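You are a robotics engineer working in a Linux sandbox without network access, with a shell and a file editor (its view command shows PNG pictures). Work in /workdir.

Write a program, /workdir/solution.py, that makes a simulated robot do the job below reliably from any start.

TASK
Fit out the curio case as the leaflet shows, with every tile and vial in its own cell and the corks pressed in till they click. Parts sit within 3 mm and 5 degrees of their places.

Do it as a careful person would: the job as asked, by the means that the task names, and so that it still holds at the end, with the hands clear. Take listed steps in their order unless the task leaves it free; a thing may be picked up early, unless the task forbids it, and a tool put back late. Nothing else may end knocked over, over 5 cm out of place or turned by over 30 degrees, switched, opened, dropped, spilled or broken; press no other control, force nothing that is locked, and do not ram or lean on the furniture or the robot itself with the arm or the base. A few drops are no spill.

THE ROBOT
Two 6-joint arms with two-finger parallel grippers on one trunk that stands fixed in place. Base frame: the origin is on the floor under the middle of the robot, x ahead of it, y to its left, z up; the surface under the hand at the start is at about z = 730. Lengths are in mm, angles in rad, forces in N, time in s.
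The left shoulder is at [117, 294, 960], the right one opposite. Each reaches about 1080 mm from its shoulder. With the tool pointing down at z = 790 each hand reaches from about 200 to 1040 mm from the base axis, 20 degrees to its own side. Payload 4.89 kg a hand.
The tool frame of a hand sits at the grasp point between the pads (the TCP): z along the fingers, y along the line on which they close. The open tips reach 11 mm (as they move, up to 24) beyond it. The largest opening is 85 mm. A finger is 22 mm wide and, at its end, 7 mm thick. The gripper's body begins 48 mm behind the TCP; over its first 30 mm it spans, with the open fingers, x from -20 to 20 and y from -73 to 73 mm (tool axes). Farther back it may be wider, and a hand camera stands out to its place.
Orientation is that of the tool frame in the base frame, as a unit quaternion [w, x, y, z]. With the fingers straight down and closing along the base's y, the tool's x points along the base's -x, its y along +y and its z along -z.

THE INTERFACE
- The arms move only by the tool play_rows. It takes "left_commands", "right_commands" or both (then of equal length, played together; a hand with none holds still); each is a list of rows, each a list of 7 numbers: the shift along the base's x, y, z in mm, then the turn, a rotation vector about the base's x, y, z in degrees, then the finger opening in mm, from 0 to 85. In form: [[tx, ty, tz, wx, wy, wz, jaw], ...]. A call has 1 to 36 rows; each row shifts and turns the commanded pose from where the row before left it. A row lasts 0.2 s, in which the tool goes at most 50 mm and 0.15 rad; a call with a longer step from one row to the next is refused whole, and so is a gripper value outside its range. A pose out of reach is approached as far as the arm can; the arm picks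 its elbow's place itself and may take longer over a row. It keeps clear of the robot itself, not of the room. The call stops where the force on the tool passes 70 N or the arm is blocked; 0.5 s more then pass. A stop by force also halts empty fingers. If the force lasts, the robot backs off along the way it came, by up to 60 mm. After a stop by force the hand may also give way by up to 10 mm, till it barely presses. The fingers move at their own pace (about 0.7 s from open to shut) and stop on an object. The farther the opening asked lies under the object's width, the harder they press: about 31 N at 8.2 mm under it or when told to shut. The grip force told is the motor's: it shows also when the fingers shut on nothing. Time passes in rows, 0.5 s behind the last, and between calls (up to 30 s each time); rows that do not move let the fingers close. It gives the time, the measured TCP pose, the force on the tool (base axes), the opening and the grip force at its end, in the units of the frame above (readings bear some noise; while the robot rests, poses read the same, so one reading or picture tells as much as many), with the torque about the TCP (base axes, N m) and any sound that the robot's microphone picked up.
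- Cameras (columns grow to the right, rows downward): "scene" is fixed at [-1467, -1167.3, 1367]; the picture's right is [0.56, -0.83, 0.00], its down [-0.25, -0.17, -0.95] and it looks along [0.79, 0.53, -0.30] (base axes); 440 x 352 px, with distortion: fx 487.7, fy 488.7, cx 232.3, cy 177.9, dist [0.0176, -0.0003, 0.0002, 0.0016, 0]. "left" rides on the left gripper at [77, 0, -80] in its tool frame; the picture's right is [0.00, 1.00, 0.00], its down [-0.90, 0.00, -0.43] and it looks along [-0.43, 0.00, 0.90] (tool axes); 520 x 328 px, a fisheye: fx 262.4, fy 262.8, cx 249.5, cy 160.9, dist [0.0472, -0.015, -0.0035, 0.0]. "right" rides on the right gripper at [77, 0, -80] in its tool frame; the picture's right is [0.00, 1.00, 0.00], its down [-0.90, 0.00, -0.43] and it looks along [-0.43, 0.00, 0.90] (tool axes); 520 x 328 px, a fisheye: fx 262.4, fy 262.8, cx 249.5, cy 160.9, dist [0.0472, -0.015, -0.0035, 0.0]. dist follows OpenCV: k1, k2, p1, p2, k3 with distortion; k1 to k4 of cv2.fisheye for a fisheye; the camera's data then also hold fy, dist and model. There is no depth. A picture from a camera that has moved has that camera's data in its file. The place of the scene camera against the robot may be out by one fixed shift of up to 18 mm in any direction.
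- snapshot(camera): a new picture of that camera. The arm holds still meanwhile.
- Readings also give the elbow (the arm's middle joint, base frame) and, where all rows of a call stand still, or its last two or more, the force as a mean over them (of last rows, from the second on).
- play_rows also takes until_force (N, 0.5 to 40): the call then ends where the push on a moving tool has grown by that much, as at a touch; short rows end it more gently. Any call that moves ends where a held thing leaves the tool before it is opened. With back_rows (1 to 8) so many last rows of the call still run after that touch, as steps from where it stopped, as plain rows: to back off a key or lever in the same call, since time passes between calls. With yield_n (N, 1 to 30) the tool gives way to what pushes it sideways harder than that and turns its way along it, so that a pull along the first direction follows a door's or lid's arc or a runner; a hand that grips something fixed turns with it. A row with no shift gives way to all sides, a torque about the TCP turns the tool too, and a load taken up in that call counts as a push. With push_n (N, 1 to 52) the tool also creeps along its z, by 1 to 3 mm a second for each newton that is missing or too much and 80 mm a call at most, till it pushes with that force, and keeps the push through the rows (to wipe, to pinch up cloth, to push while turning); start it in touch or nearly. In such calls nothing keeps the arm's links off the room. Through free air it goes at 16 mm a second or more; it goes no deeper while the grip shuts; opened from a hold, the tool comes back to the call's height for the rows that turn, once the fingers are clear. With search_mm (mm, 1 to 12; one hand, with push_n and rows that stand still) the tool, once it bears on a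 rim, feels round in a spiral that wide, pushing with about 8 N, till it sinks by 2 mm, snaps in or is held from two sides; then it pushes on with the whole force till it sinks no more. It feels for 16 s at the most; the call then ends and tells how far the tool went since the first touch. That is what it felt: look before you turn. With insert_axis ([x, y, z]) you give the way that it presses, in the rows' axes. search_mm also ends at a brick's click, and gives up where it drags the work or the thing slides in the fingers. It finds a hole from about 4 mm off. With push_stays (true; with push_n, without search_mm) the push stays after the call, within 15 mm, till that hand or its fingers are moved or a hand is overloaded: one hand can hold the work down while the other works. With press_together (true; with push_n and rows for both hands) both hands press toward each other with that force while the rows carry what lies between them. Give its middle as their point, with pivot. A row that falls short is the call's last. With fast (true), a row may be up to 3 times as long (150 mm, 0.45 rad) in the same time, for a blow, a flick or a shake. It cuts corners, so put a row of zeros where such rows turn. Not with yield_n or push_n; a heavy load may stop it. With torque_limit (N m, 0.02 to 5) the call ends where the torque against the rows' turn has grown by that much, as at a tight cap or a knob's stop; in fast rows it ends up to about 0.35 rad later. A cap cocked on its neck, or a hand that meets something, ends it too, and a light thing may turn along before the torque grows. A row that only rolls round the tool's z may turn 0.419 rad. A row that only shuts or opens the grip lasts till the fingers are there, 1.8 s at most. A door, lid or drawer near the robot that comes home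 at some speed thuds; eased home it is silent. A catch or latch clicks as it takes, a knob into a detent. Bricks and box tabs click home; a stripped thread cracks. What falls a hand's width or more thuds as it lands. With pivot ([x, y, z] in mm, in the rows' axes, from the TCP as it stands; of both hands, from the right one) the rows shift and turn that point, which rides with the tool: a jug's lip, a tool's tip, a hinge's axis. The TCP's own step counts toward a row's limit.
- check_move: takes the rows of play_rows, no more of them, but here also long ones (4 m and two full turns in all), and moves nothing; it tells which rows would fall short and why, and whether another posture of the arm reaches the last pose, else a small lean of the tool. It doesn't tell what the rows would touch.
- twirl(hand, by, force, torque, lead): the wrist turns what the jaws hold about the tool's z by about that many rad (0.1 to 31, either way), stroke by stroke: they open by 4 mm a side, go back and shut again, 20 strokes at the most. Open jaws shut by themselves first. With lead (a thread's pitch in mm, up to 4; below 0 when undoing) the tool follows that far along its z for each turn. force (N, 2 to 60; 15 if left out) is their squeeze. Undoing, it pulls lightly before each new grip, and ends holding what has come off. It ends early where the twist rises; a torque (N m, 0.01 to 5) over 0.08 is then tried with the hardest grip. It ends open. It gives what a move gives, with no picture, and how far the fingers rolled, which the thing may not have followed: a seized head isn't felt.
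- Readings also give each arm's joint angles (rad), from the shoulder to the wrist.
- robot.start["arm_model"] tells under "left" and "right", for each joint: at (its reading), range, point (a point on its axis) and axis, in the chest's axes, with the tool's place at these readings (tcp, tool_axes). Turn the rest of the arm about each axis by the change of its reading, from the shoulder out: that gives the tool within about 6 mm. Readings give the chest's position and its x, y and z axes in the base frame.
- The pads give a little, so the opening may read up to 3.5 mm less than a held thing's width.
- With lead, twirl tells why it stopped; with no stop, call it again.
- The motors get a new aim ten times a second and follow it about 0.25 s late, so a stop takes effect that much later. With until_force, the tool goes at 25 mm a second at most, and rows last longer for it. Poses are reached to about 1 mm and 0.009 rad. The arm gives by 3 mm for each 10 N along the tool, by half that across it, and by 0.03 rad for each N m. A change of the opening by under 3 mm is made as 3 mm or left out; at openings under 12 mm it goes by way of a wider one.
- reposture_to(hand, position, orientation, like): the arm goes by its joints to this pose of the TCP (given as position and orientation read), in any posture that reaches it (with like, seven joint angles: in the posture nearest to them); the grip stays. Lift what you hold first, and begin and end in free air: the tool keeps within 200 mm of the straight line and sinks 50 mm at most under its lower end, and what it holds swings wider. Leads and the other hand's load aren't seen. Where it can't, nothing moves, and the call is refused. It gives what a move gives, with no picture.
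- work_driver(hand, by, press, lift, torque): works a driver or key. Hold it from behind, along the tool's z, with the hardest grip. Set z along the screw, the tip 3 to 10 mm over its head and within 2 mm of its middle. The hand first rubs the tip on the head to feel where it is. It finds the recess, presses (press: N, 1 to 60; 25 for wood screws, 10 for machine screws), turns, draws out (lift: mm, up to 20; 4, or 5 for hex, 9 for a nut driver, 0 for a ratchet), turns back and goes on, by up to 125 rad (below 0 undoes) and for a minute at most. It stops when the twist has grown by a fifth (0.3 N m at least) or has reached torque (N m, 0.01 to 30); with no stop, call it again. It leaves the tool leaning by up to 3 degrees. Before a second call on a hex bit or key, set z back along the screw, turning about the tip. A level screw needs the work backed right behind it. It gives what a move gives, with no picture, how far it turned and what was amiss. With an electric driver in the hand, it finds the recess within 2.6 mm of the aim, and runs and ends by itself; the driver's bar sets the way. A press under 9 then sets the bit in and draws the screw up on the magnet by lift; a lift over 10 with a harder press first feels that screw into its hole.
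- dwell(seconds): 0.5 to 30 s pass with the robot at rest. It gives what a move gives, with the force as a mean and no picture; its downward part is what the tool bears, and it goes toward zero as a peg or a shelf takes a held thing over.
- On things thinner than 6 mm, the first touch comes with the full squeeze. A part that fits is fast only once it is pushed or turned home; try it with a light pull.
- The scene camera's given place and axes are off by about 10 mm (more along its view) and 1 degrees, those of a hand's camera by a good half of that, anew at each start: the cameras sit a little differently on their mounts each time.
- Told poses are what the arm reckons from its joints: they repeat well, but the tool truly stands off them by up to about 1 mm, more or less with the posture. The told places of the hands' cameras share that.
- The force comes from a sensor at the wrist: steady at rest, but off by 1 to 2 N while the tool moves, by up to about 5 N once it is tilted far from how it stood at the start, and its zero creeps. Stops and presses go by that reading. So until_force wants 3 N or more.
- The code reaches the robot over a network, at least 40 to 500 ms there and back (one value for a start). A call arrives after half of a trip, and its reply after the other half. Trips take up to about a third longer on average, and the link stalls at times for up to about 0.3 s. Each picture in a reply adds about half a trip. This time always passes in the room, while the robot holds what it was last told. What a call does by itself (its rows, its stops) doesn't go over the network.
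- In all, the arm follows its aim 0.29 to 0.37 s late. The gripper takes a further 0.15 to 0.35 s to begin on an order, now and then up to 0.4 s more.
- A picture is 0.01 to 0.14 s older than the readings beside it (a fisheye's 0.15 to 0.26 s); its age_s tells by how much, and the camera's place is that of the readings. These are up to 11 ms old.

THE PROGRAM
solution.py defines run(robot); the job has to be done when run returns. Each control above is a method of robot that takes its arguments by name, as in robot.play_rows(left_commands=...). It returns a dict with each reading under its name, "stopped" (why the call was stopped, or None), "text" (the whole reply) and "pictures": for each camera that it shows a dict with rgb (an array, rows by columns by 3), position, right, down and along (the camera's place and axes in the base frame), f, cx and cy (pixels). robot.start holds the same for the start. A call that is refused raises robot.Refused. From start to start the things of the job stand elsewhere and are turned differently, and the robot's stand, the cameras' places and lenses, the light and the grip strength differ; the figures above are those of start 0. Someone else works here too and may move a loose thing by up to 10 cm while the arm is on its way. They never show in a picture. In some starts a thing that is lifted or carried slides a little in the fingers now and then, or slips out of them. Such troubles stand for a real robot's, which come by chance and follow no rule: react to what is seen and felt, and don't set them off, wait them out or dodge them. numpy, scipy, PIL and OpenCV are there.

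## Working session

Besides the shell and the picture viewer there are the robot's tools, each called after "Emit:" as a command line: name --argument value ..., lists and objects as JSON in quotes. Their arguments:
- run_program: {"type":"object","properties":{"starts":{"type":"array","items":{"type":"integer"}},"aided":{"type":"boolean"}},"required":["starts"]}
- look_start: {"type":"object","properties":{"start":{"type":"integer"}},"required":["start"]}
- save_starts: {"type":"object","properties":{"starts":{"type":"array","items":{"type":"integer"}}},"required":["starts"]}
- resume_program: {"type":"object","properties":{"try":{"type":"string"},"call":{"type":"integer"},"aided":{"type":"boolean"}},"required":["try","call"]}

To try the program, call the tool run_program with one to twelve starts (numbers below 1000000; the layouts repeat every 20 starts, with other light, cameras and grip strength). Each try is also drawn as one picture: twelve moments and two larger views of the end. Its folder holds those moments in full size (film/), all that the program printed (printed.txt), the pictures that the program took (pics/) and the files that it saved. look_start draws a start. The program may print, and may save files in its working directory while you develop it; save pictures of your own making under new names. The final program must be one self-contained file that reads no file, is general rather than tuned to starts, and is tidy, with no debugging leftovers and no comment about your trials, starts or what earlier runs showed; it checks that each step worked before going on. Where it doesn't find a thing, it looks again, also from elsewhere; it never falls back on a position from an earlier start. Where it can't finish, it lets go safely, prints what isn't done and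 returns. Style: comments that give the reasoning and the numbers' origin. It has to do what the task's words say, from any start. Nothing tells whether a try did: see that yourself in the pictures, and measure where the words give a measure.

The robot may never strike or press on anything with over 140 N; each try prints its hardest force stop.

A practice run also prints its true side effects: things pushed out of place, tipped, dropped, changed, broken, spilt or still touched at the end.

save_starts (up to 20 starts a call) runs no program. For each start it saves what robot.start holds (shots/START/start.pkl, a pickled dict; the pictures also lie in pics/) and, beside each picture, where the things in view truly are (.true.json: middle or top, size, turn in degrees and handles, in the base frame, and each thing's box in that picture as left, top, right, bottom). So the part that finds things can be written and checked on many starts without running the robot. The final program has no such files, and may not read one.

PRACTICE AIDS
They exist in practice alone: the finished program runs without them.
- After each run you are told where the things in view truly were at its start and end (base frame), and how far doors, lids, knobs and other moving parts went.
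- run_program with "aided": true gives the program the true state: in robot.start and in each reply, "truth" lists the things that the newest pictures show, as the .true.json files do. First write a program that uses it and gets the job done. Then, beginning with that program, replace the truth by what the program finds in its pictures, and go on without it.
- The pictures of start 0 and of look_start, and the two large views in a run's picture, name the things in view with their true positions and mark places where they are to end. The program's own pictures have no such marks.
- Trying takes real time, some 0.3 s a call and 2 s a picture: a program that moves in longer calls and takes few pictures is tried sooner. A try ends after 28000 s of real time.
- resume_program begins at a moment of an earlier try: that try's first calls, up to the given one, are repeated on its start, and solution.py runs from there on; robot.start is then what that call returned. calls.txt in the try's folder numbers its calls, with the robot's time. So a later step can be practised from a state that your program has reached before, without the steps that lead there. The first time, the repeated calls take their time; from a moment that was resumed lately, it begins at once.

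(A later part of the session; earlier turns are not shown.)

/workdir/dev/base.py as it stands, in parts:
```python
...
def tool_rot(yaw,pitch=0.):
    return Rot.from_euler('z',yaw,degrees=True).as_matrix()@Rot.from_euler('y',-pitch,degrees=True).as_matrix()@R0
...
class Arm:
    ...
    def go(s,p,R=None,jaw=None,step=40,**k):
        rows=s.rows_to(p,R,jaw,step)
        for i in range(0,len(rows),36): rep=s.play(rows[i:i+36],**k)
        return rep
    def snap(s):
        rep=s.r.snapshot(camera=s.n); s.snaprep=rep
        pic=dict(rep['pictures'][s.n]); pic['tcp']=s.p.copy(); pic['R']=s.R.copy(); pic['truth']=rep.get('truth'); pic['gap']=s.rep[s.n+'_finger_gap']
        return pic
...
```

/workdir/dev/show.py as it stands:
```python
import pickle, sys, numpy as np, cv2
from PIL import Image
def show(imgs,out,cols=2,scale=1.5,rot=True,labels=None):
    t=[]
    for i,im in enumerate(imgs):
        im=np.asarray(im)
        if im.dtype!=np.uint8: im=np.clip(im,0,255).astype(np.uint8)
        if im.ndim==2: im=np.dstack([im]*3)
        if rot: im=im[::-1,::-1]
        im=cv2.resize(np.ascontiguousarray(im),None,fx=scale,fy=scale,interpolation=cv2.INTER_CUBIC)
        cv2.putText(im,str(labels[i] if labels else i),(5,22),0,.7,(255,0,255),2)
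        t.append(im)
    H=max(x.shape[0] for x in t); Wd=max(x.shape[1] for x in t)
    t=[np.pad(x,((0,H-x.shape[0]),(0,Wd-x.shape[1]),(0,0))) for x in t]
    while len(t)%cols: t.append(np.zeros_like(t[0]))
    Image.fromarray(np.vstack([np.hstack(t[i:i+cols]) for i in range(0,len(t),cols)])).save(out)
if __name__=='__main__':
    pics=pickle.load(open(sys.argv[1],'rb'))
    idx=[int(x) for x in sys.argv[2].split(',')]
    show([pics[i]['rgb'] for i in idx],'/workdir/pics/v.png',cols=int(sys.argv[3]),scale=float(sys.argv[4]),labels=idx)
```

View /workdir/pics/v.png

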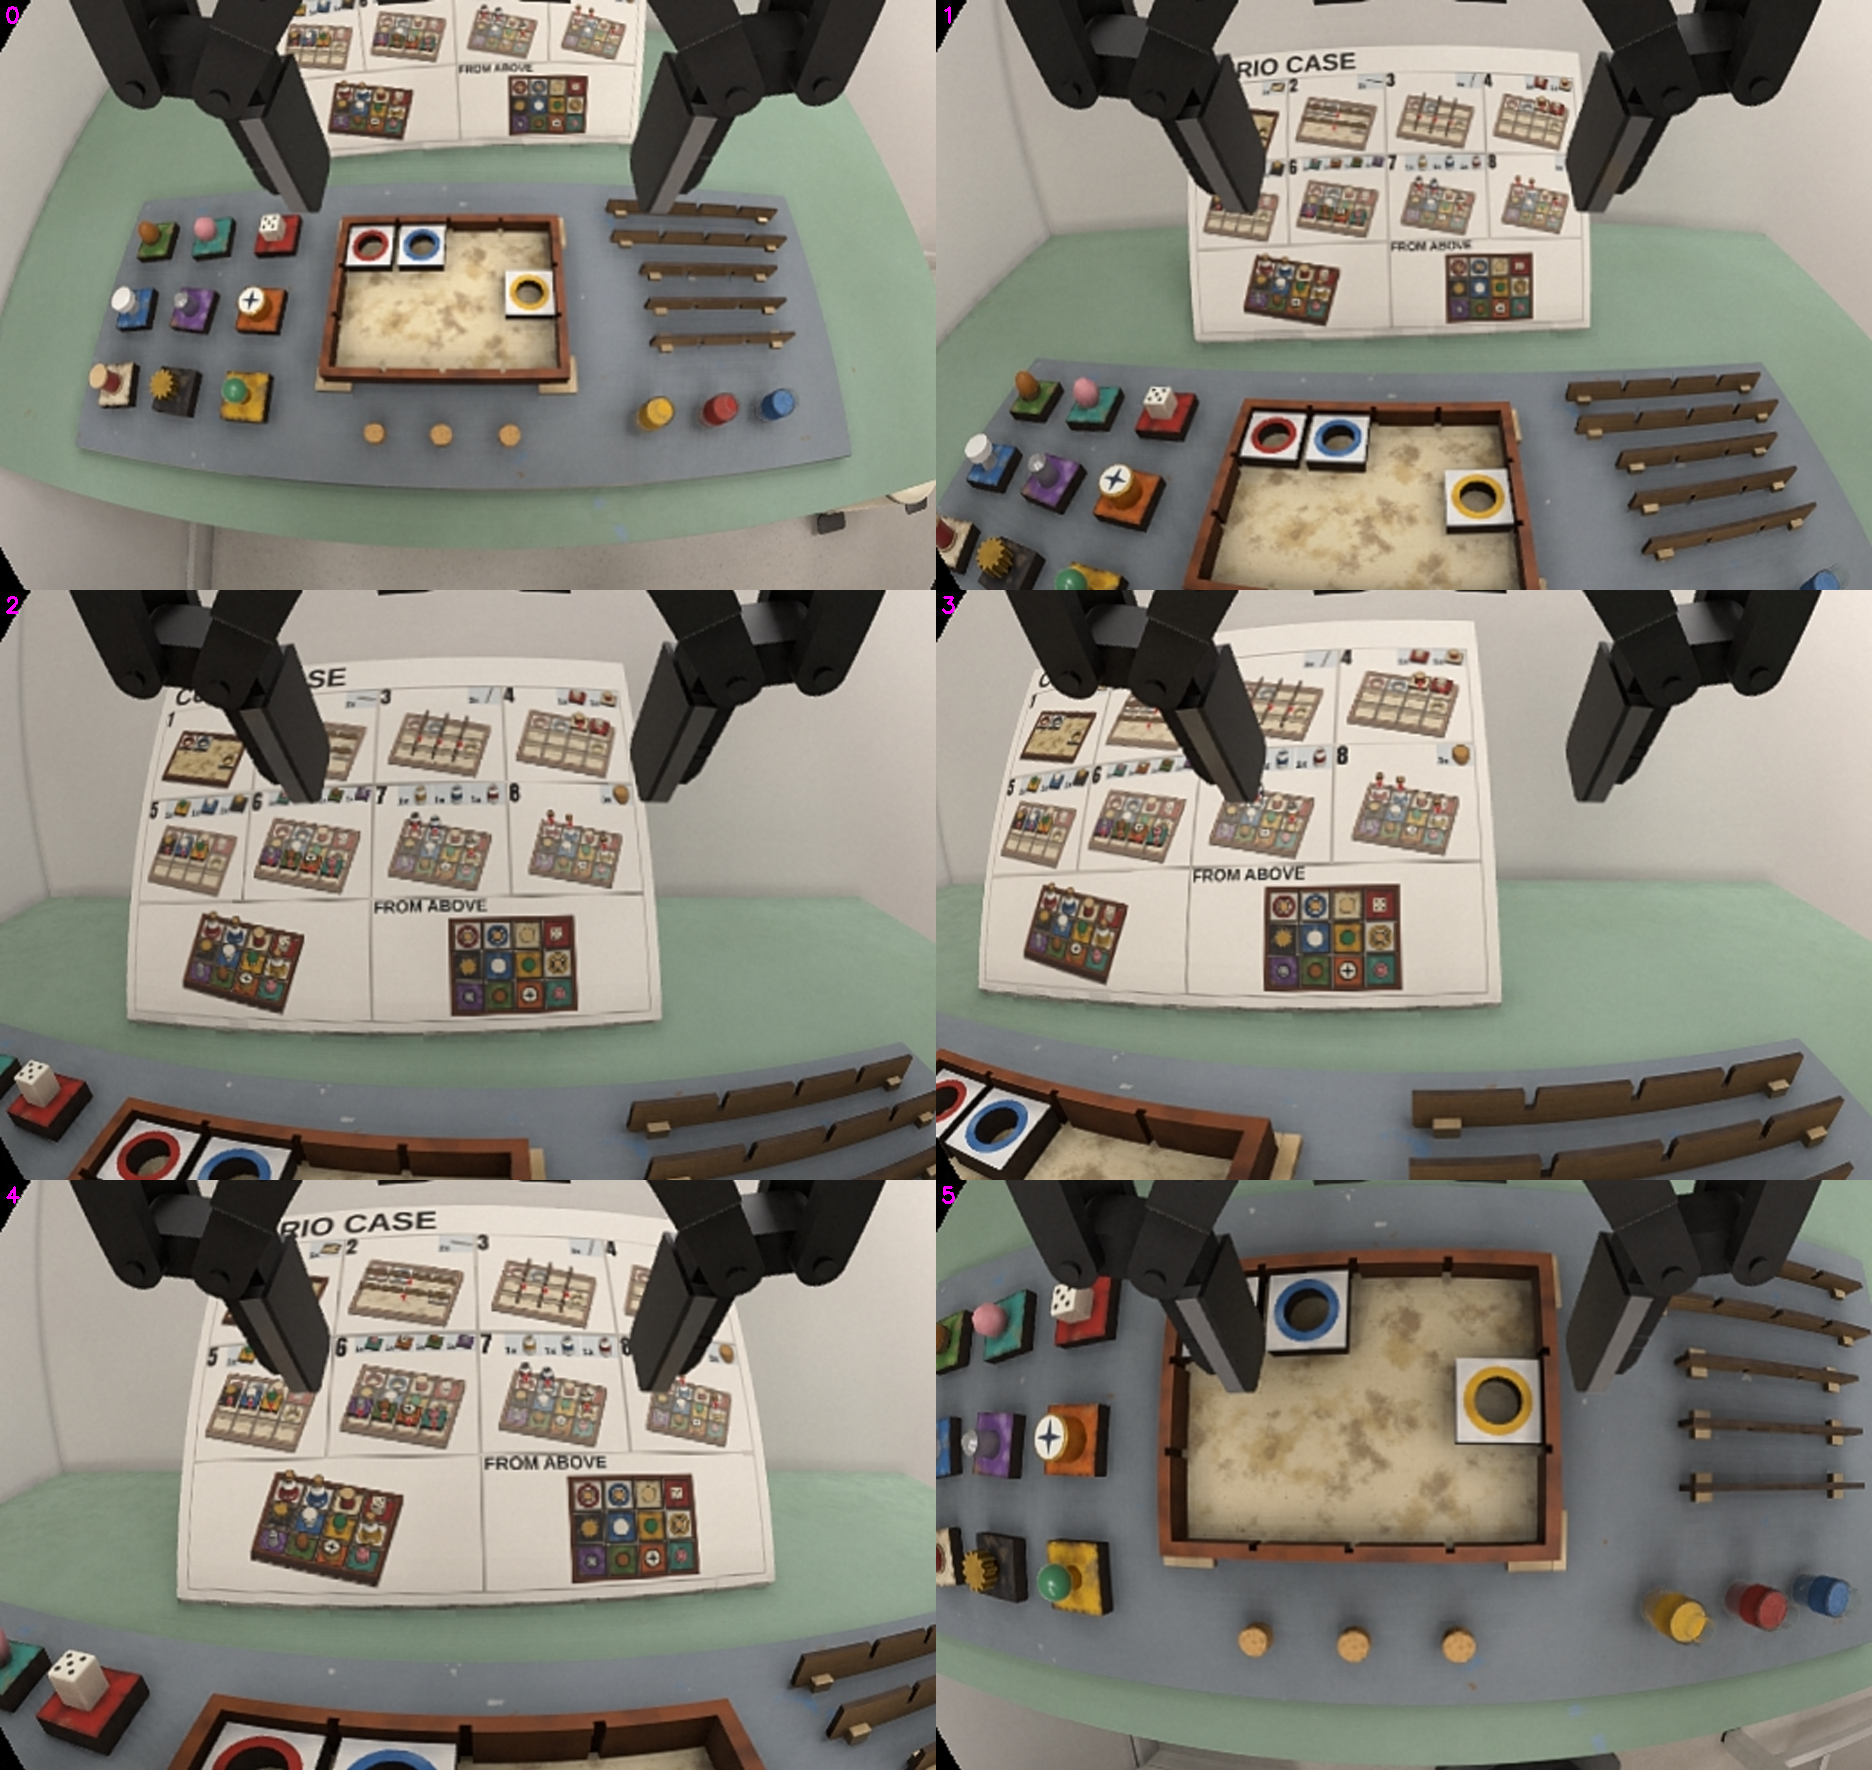

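```bash
cd /workdir; python3 dev/show.py runs/005_start0/explore1.pkl 6,7,8,9,10,11 2 1.8
```

```text
(no output)
```

View /workdir/pics/v.png

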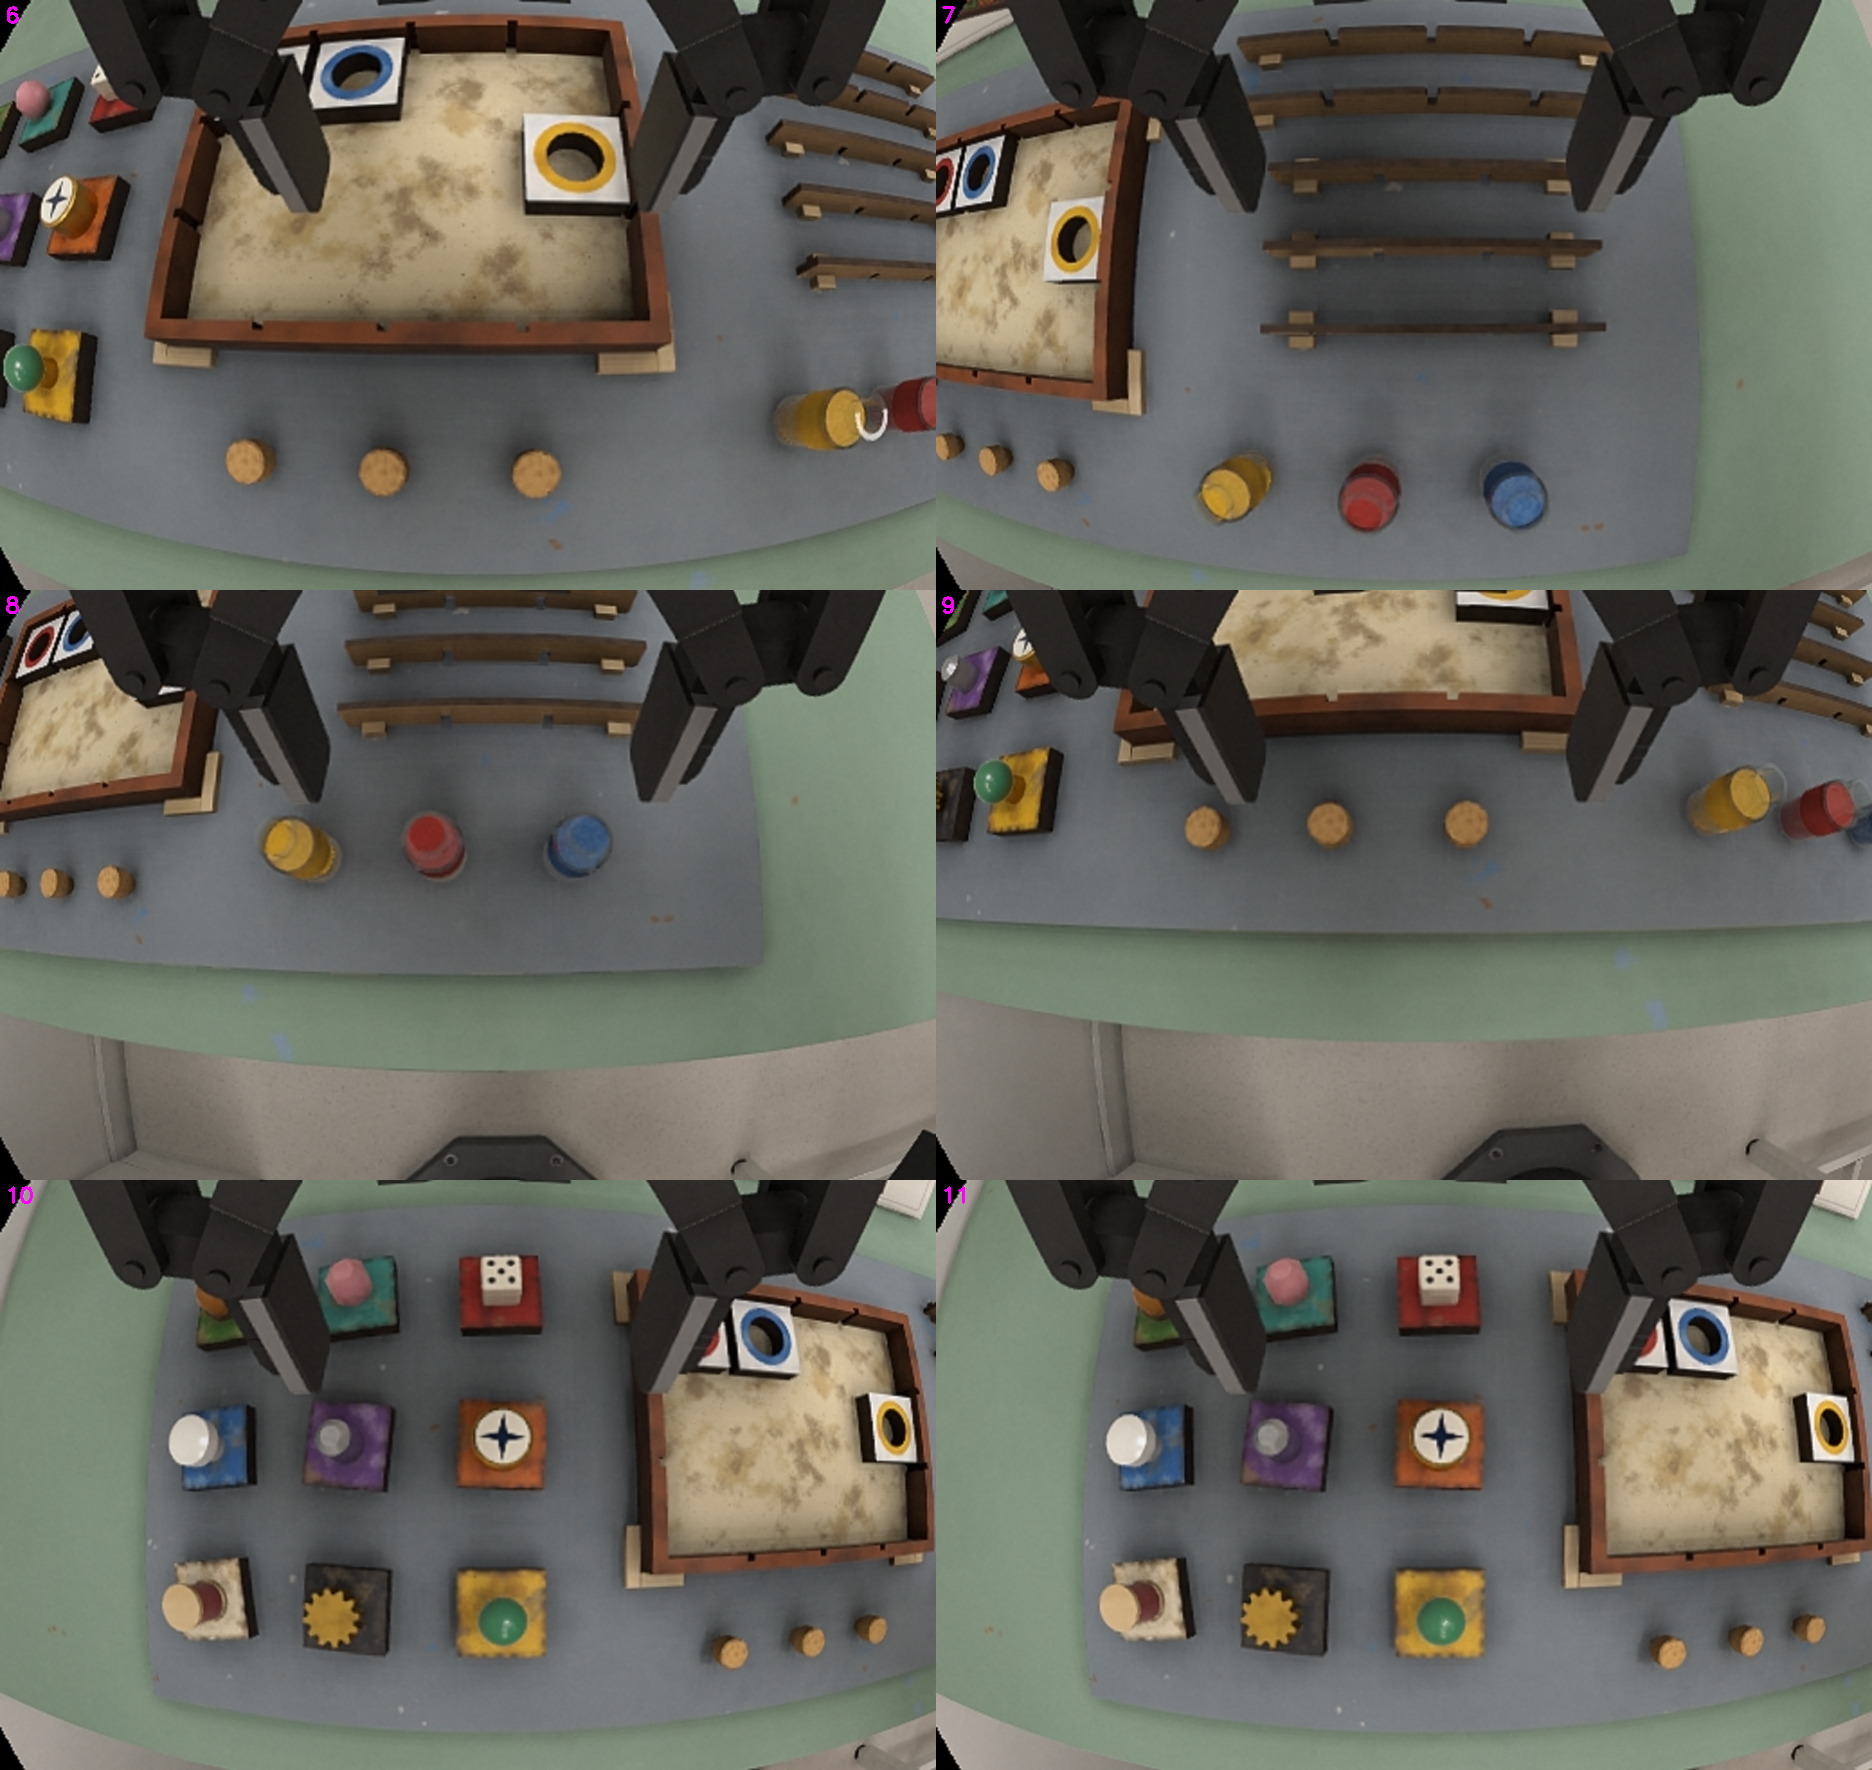

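View /workdir/runs/005_start0/film.png

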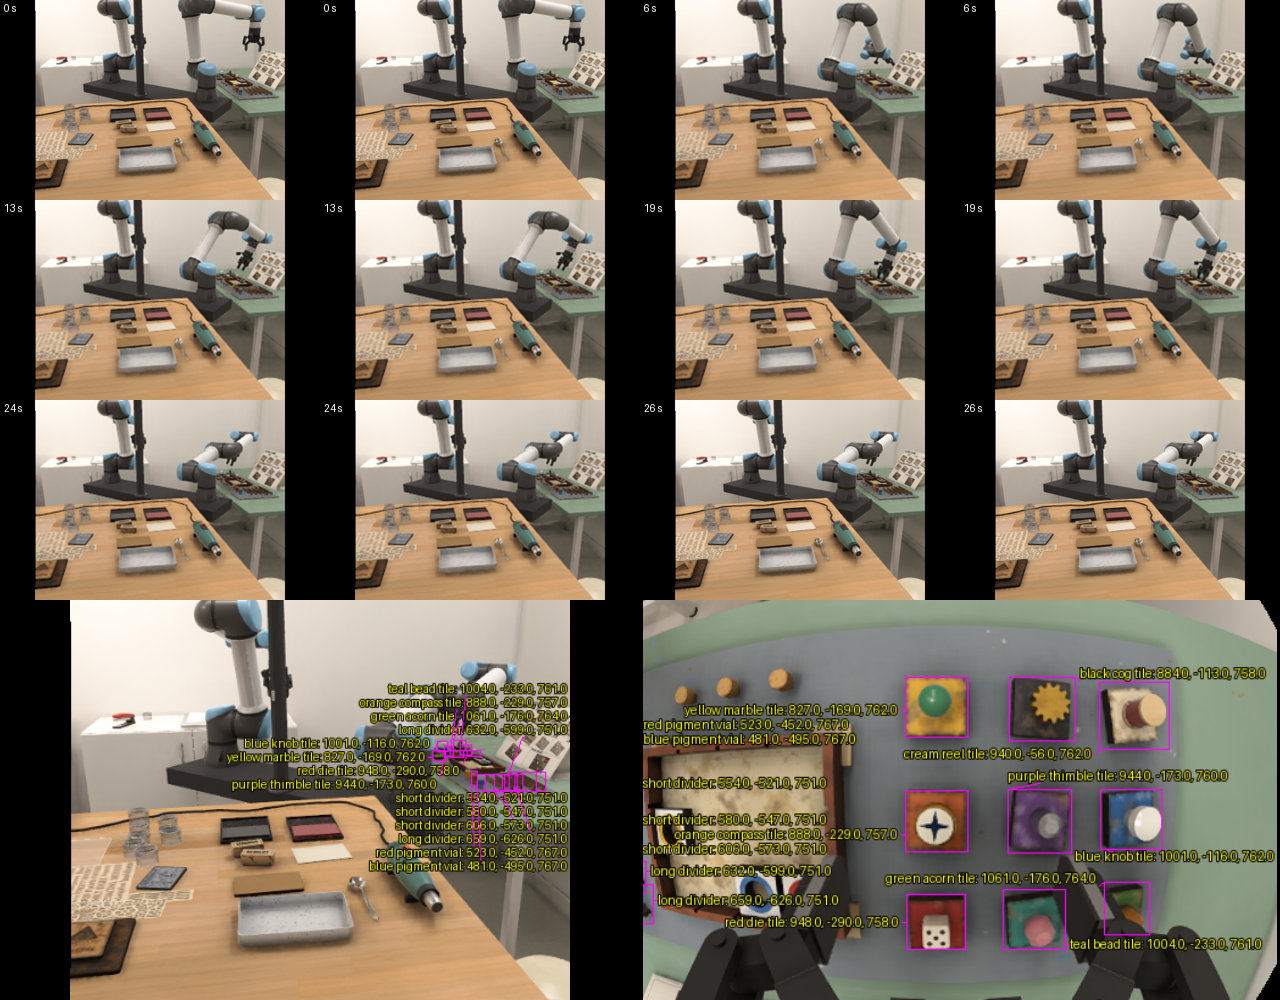

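```bash
cd /workdir; cat > dev/cam.py <<'E'
import numpy as np, cv2, pickle
from scipy.spatial.transform import Rotation as Rot
from scipy.optimize import least_squares
U=np.array([1,1,0])/2**.5; V=np.array([1,-1,0])/2**.5
def W(u,v,z): return np.multiply.outer(u,U)+np.multiply.outer(v,V)+np.multiply.outer(z,[0,0,1.])
def uvz(p): p=np.asarray(p); return np.stack([p@U,p@V,p[...,2]],-1)
def pose(pic,m=None):
    R=np.stack([pic['right'],pic['down'],pic['along']],1); u,_,vt=np.linalg.svd(R); R=u@vt
    p=np.array(pic['position'],float)
    if m is not None:
        p=p+R@m[:3]; R=R@Rot.from_rotvec(m[3:6]).as_matrix()
    return p,R
def proj(pic,X,m=None):
    p,R=pose(pic,m); c=(np.asarray(X)-p)@R
    r=np.hypot(c[...,0],c[...,1]); th=np.arctan2(r,c[...,2]); k=pic['dist']; t2=th*th
    s=th*(1+t2*(k[0]+t2*(k[1]+t2*(k[2]+t2*k[3]))))/np.maximum(r,1e-9)
    if m is not None and len(m)>6: return np.stack([pic['f']*(1+m[6])*s*c[...,0]+pic['cx']+m[7],pic['fy']*(1+m[6])*s*c[...,1]+pic['cy']+m[8]],-1)
    return np.stack([pic['f']*s*c[...,0]+pic['cx'],pic['fy']*s*c[...,1]+pic['cy']],-1)
def ray(pic,px,m=None):
    p,R=pose(pic,m); px=np.asarray(px,float)
    x=(px[...,0]-pic['cx'])/pic['f']; y=(px[...,1]-pic['cy'])/pic['fy']; d=np.hypot(x,y); th=d.copy(); k=pic['dist']
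    for _ in range(10):
        t2=th*th; th=d/(1+t2*(k[0]+t2*(k[1]+t2*(k[2]+t2*k[3]))))
    s=np.sin(th)/np.maximum(d,1e-9)
    return p,np.stack([x*s,y*s,np.cos(th)],-1)@R.T
def onplane(pic,px,z,m=None):
    p,d=ray(pic,px,m); return p+d*((z-p[2])/d[...,2])[...,None]
def tri(obs,m=None):
    A=np.zeros((3,3)); b=np.zeros(3)
    for pic,px in obs:
        p,d=ray(pic,px,m); M=np.eye(3)-np.outer(d,d); A+=M; b+=M@p
    return np.linalg.solve(A,b)
def ortho(pic,u0,u1,v0,v1,z,res=.25,m=None):
    # picture as seen from the robot: u falls to the right, v rises upward
    uu,vv=np.meshgrid(np.arange(u1,u0,-res),np.arange(v1,v0,-res))
    px=proj(pic,W(uu,vv,np.full_like(uu,z,dtype=float)),m).astype(np.float32)
    return cv2.remap(pic['rgb'],px[...,0],px[...,1],cv2.INTER_CUBIC)
E
cd dev; python3 - <<'E'
from cam import *
P=pickle.load(open('../runs/005_start0/explore1.pkl','rb'))
def px(i,x,y): # coordinates in the 1.8x rotated montage
    x-=936*(i%2); y-=590*(i//2); return (P[i],[519-((x+.5)/1.8-.5),327-((y+.5)/1.8-.5)])
print('BL',uvz(tri([px(1,1195,337),px(2,127,1018),px(3,978,988),px(4,178,1600)])))
print('BR',uvz(tri([px(1,1590,325),px(2,661,1018),px(3,1501,1001),px(4,775,1580)])))
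print('TR',uvz(tri([px(1,1578,53),px(2,622,663),px(3,1474,622)])))
print('plan TL',uvz(tri([px(1,1446,254),px(2,448,917),px(3,1265,885),px(4,568,1474)])))
print('plan BR',uvz(tri([px(1,1534,321),px(2,578,1012),px(3,1402,991),px(4,700,1578)])))
print('case',uvz(tri([px(0,318,380),px(5,1162,1557)])),uvz(tri([px(0,571,380),px(5,1562,1563)])),uvz(tri([px(0,558,216),px(5,1550,1256),px(1,1510,402)])))
print('cork',uvz(tri([px(0,441,435),px(5,1353,1646)])))
E
```

```text
BL [ 488.72786051 1004.01477301  732.36793082]
BR [  68.80542978 1027.47530289  733.35263845]
TR [  77.51932993 1173.16250203  993.3359374 ]
plan TL [ 224.73789824 1055.646209    803.3341822 ]
plan BR [ 132.8485132  1027.33656384  740.76156446]
case [389.79095068 725.54247357 757.26525105] [181.11044335 725.54488357 762.80052055] [186.06906665 871.83765371 783.33940003]
cork [284.71013494 682.86236095 757.51580639]
```

```bash
cd /workdir; cat >> dev/base.py <<'E'
CAM_P=np.array([77.,0,-80]); CAM_A=np.array([-.4305,0,.9026])
def look(a,target,dist,yaw,pitch,off=0):
    R=tool_rot(yaw,pitch)
    p=target-R@(CAM_A*dist)-R@CAM_P
    rep=a.go(p,R)
    if np.linalg.norm(a.p-p)>3: print('short',np.round(a.p-p,1),yaw,pitch,rep['stopped'])
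    return a.snap()
E
cat dev/base.py > solution.py; cat >> solution.py <<'E'
def run(robot):
    a=Arm(robot,'right')
    pics=[]
    a.go(W(200,800,1000),tool_rot(-48,35))
    for (u,s) in [(180,45),(370,45),(430,130),(330,130),(230,130),(125,130),(125,220),(230,220),(330,220),(430,220)]:
        t=W(u,1027-(u-69)*.055+s*.5,732+s*.866)
        pics.append(look(a,t,165,-48,34.5))
    a.go(W(280,800,1000),tool_rot(-45,0))
    pickle.dump(pics,open('leaf.pkl','wb'))
    pics=[]
    c=W(285,805,750)
    for yaw,pitch,d in [(-45,0,260),(-45,-25,230),(0,-10,240),(45,-10,240),(90,0,260),(45,-25,200),(-45,-25,300),(-90,-10,240),(-135,-10,240),(-135,-25,200),(-45,15,260)]:
        pics.append(look(a,c,d,yaw,pitch))
        print(a.rep['right_joint angles'])
    pickle.dump(pics,open('calib.pkl','wb'))
    pics=[]
    for u,v,yaw,pitch,d in [(23,800,-45,10,200),(23,890,-45,10,200),(23,830,45,-10,220),(23,830,-135,-10,220),(50,690,-45,20,190),(50,690,45,10,190),(285,683,-45,20,160),(285,683,45,10,160),(545,704,-45,20,230),(545,790,-45,20,230),(545,875,-45,20,230),(465,790,45,20,230),(545,790,45,25,230),(625,790,45,30,230)]:
        a.go(a.p+[0,0,60])
        pics.append(look(a,W(u,v,755),d,yaw,pitch))
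    pickle.dump(pics,open('parts.pkl','wb'))
E
```

```text
(no output)
```

Emit:
run_program --starts '[5]'

```text
start 5: the program ran to its end; ended at 130 s after 86 calls; force stops 0; side effects: none; picture: runs/006_start5/film.png
truly, at the start (base frame, mm): short divider middle [554.0, -521.0, 751.0], turned -135.0 degrees; short divider middle [580.0, -547.0, 751.0], turned -135.0 degrees; short divider middle [606.0, -573.0, 751.0], turned -135.0 degrees; long divider middle [632.0, -599.0, 751.0], turned -135.0 degrees; long divider middle [659.0, -626.0, 751.0], turned -135.0 degrees; cream reel tile middle [940.0, -56.0, 762.0], turned -128.0 degrees; red die tile middle [948.0, -290.0, 758.0], turned -133.0 degrees; black cog tile middle [884.0, -113.0, 758.0], turned -138.0 degrees; blue knob tile middle [1001.0, -116.0, 762.0], turned -130.0 degrees; yellow marble tile middle [827.0, -169.0, 762.0], turned -135.0 degrees; purple thimble tile middle [944.0, -173.0, 760.0], turned -140.0 degrees; green acorn tile middle [1061.0, -176.0, 764.0], turned -132.0 degrees; orange compass tile middle [888.0, -229.0, 757.0], turned -137.0 degrees; teal bead tile middle [1004.0, -233.0, 761.0], turned -129.0 degrees; red pigment vial middle [523.0, -452.0, 767.0], turned -135.0 degrees; blue pigment vial middle [481.0, -495.0, 767.0], turned -135.0 degrees
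truly, at the end (base frame, mm): short divider middle [554.0, -521.0, 751.0], turned -135.0 degrees; short divider middle [580.0, -547.0, 751.0], turned -135.0 degrees; short divider middle [606.0, -573.0, 751.0], turned -135.0 degrees; long divider middle [632.0, -599.0, 751.0], turned -135.0 degrees; long divider middle [659.0, -626.0, 751.0], turned -135.0 degrees; cream reel tile middle [940.0, -56.0, 762.0], turned -128.0 degrees; red die tile middle [948.0, -290.0, 758.0], turned -133.0 degrees; black cog tile middle [884.0, -113.0, 758.0], turned -138.0 degrees; blue knob tile middle [1001.0, -116.0, 762.0], turned -130.0 degrees; yellow marble tile middle [827.0, -169.0, 762.0], turned -135.0 degrees; purple thimble tile middle [944.0, -173.0, 760.0], turned -140.0 degrees; green acorn tile middle [1061.0, -176.0, 764.0], turned -132.0 degrees; orange compass tile middle [888.0, -229.0, 757.0], turned -137.0 degrees; teal bead tile middle [1004.0, -233.0, 761.0], turned -129.0 degrees; red pigment vial middle [523.0, -452.0, 767.0], turned -135.0 degrees; blue pigment vial middle [481.0, -495.0, 767.0], turned -135.0 degrees
short [-22.5 -23.8  -0.7] -48 34.5 None
[-0.082, 0.56, 0.0, 1.466, 2.025, 1.571, 0.7]
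[-0.22, 0.873, 0.0, 0.963, 1.461, 1.347, 0.524]
[-0.108, 0.707, 0.0, 1.222, 1.752, 1.59, -0.106]
[-0.073, 0.684, 0.0, 1.283, 1.859, 1.7, -0.846]
[-0.162, 0.606, 0.0, 1.393, 1.998, 1.578, -1.738]
[0.017, 0.929, 0.0, 0.949, 1.557, 1.869, -0.716]
[-0.223, 0.831, 0.0, 0.86, 1.316, 1.339, 0.517]
[-0.171, 0.621, 0.0, 1.41, 2.002, 1.4, 1.401]
[-0.161, 0.578, 0.0, 1.525, 2.206, 1.429, 2.201]
[-0.293, 0.56, 0.0, 1.796, 2.574, 1.189, 2.105]
[0.024, 0.494, 0.0, 1.698, 2.374, 1.761, 0.796]
short [ 2.6  2.8 26.3] -135 -10 None
short [ 105.8 -141.6  121.3] -45 20 None
```

```bash
cd /workdir; python3 dev/show.py runs/006_start5/leaf.pkl 0,1,3,5,7,8 2 1.8
```

```text
(no output)
```

View /workdir/pics/v.png

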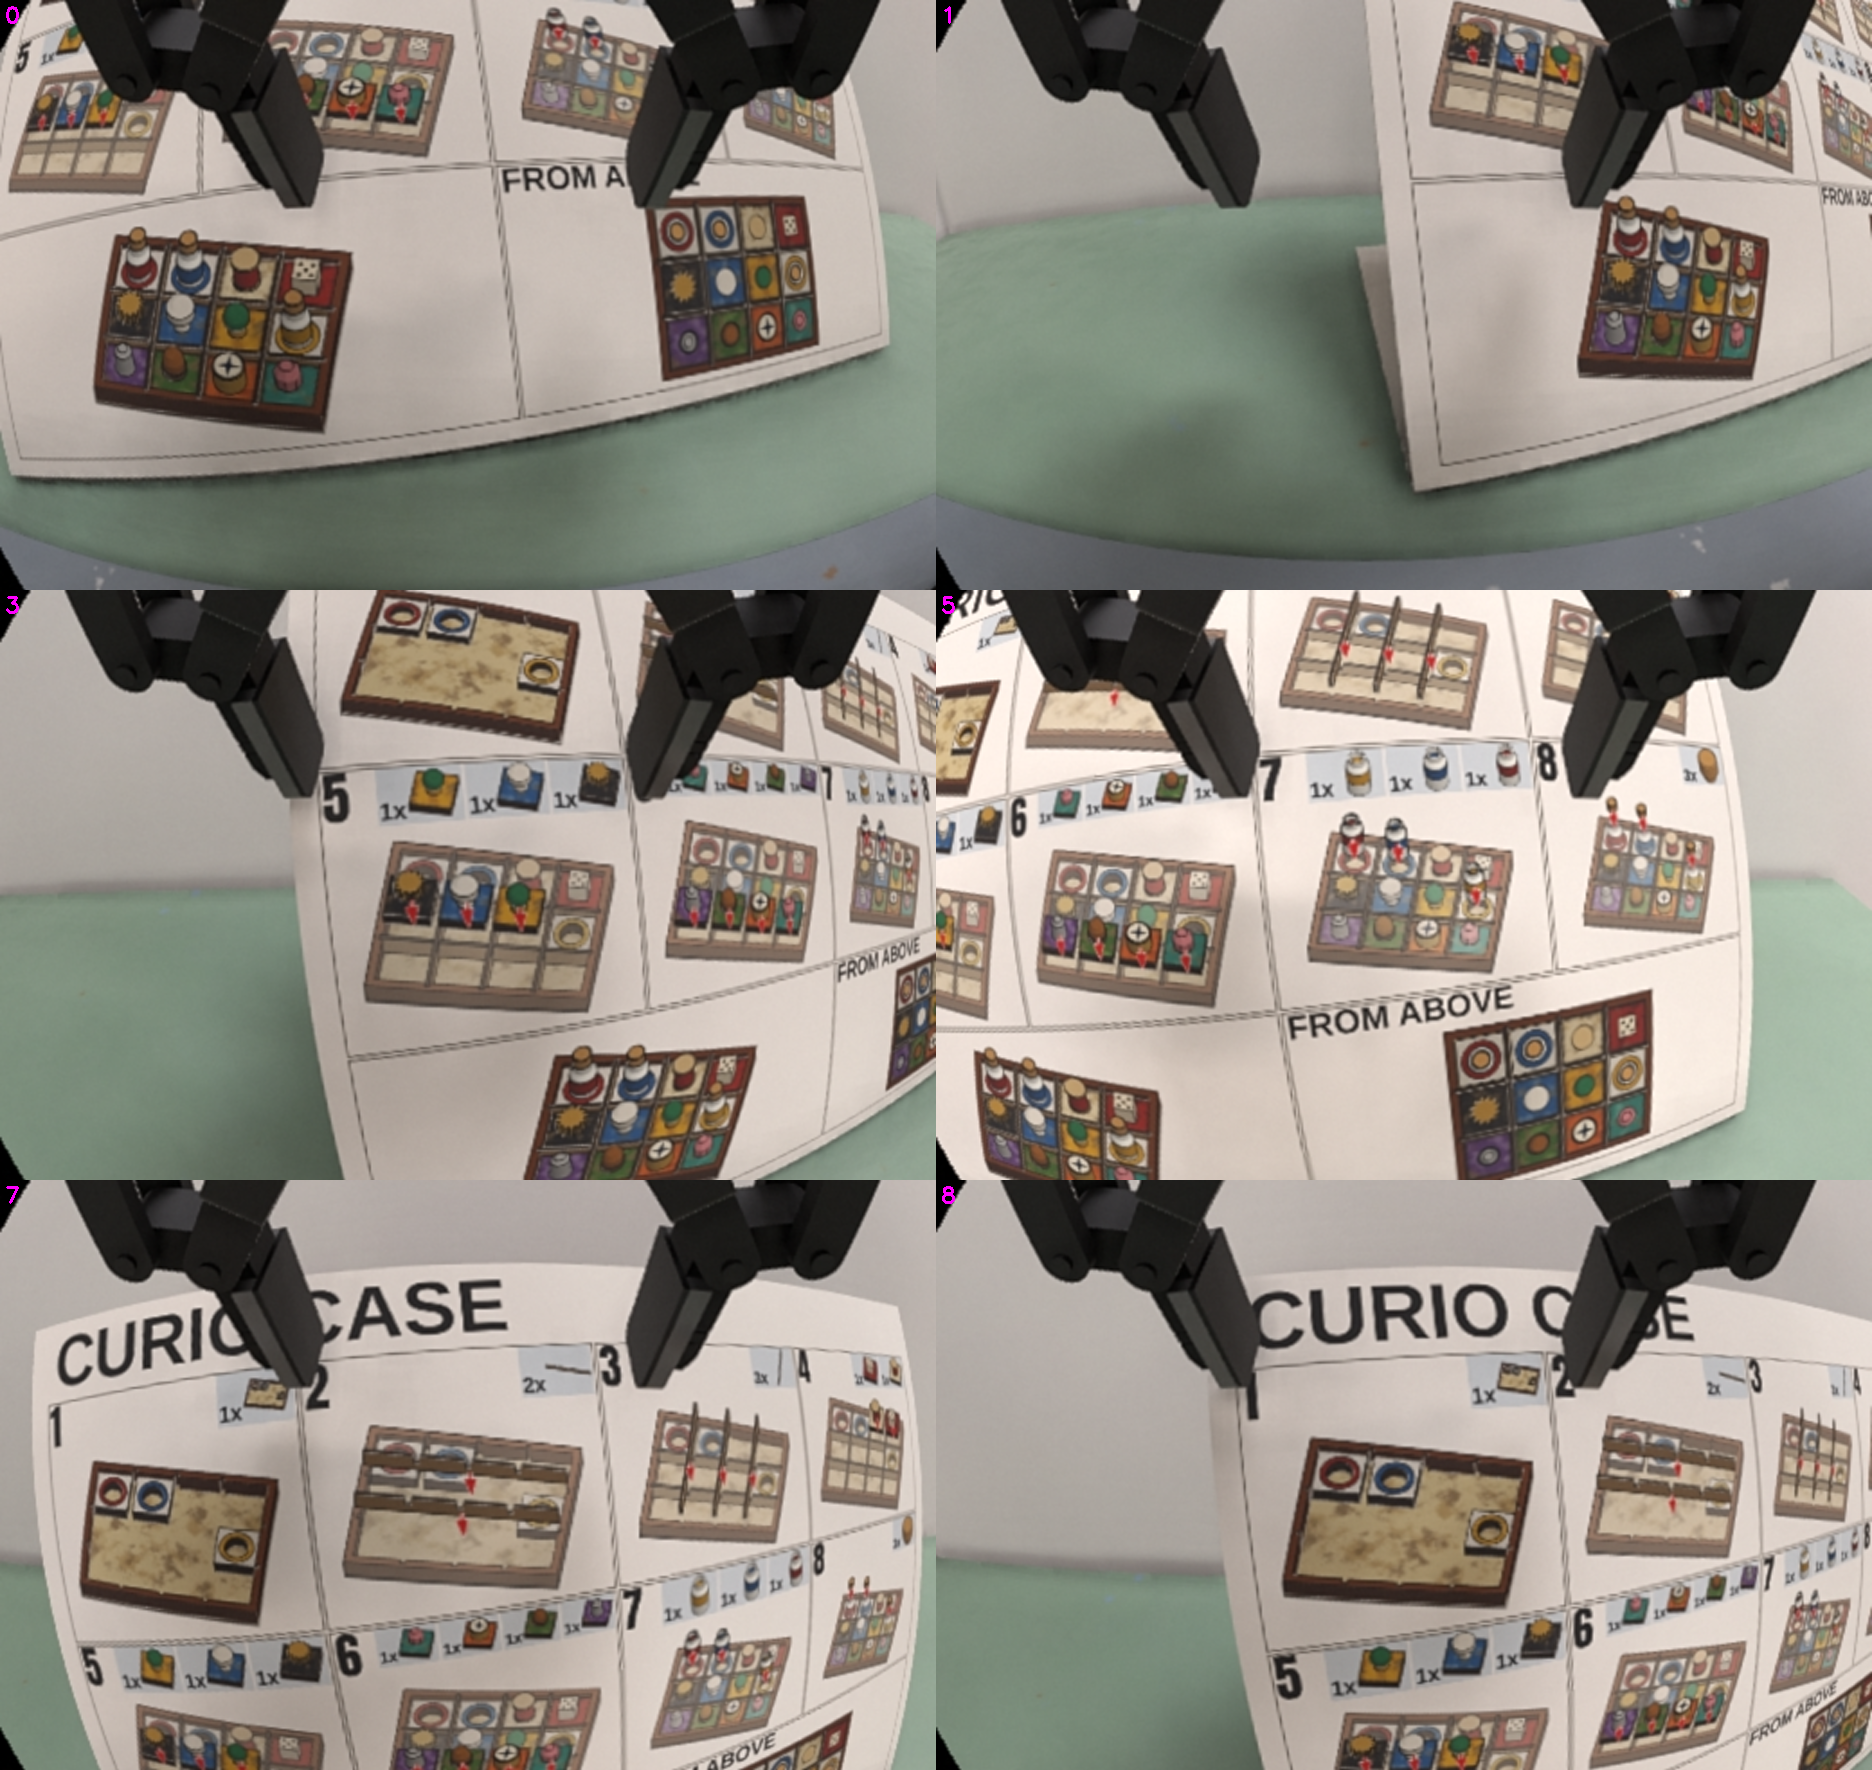

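```bash
cd /workdir; python3 dev/show.py runs/006_start5/calib.pkl 0,1,2,3,4,5,7,8,9 3 1.2; cp pics/v.png pics/v1.png;  python3 dev/show.py runs/006_start5/parts.pkl 0,1,2,5,6,7,9,11,13 3 1.2
```

```text
(no output)
```

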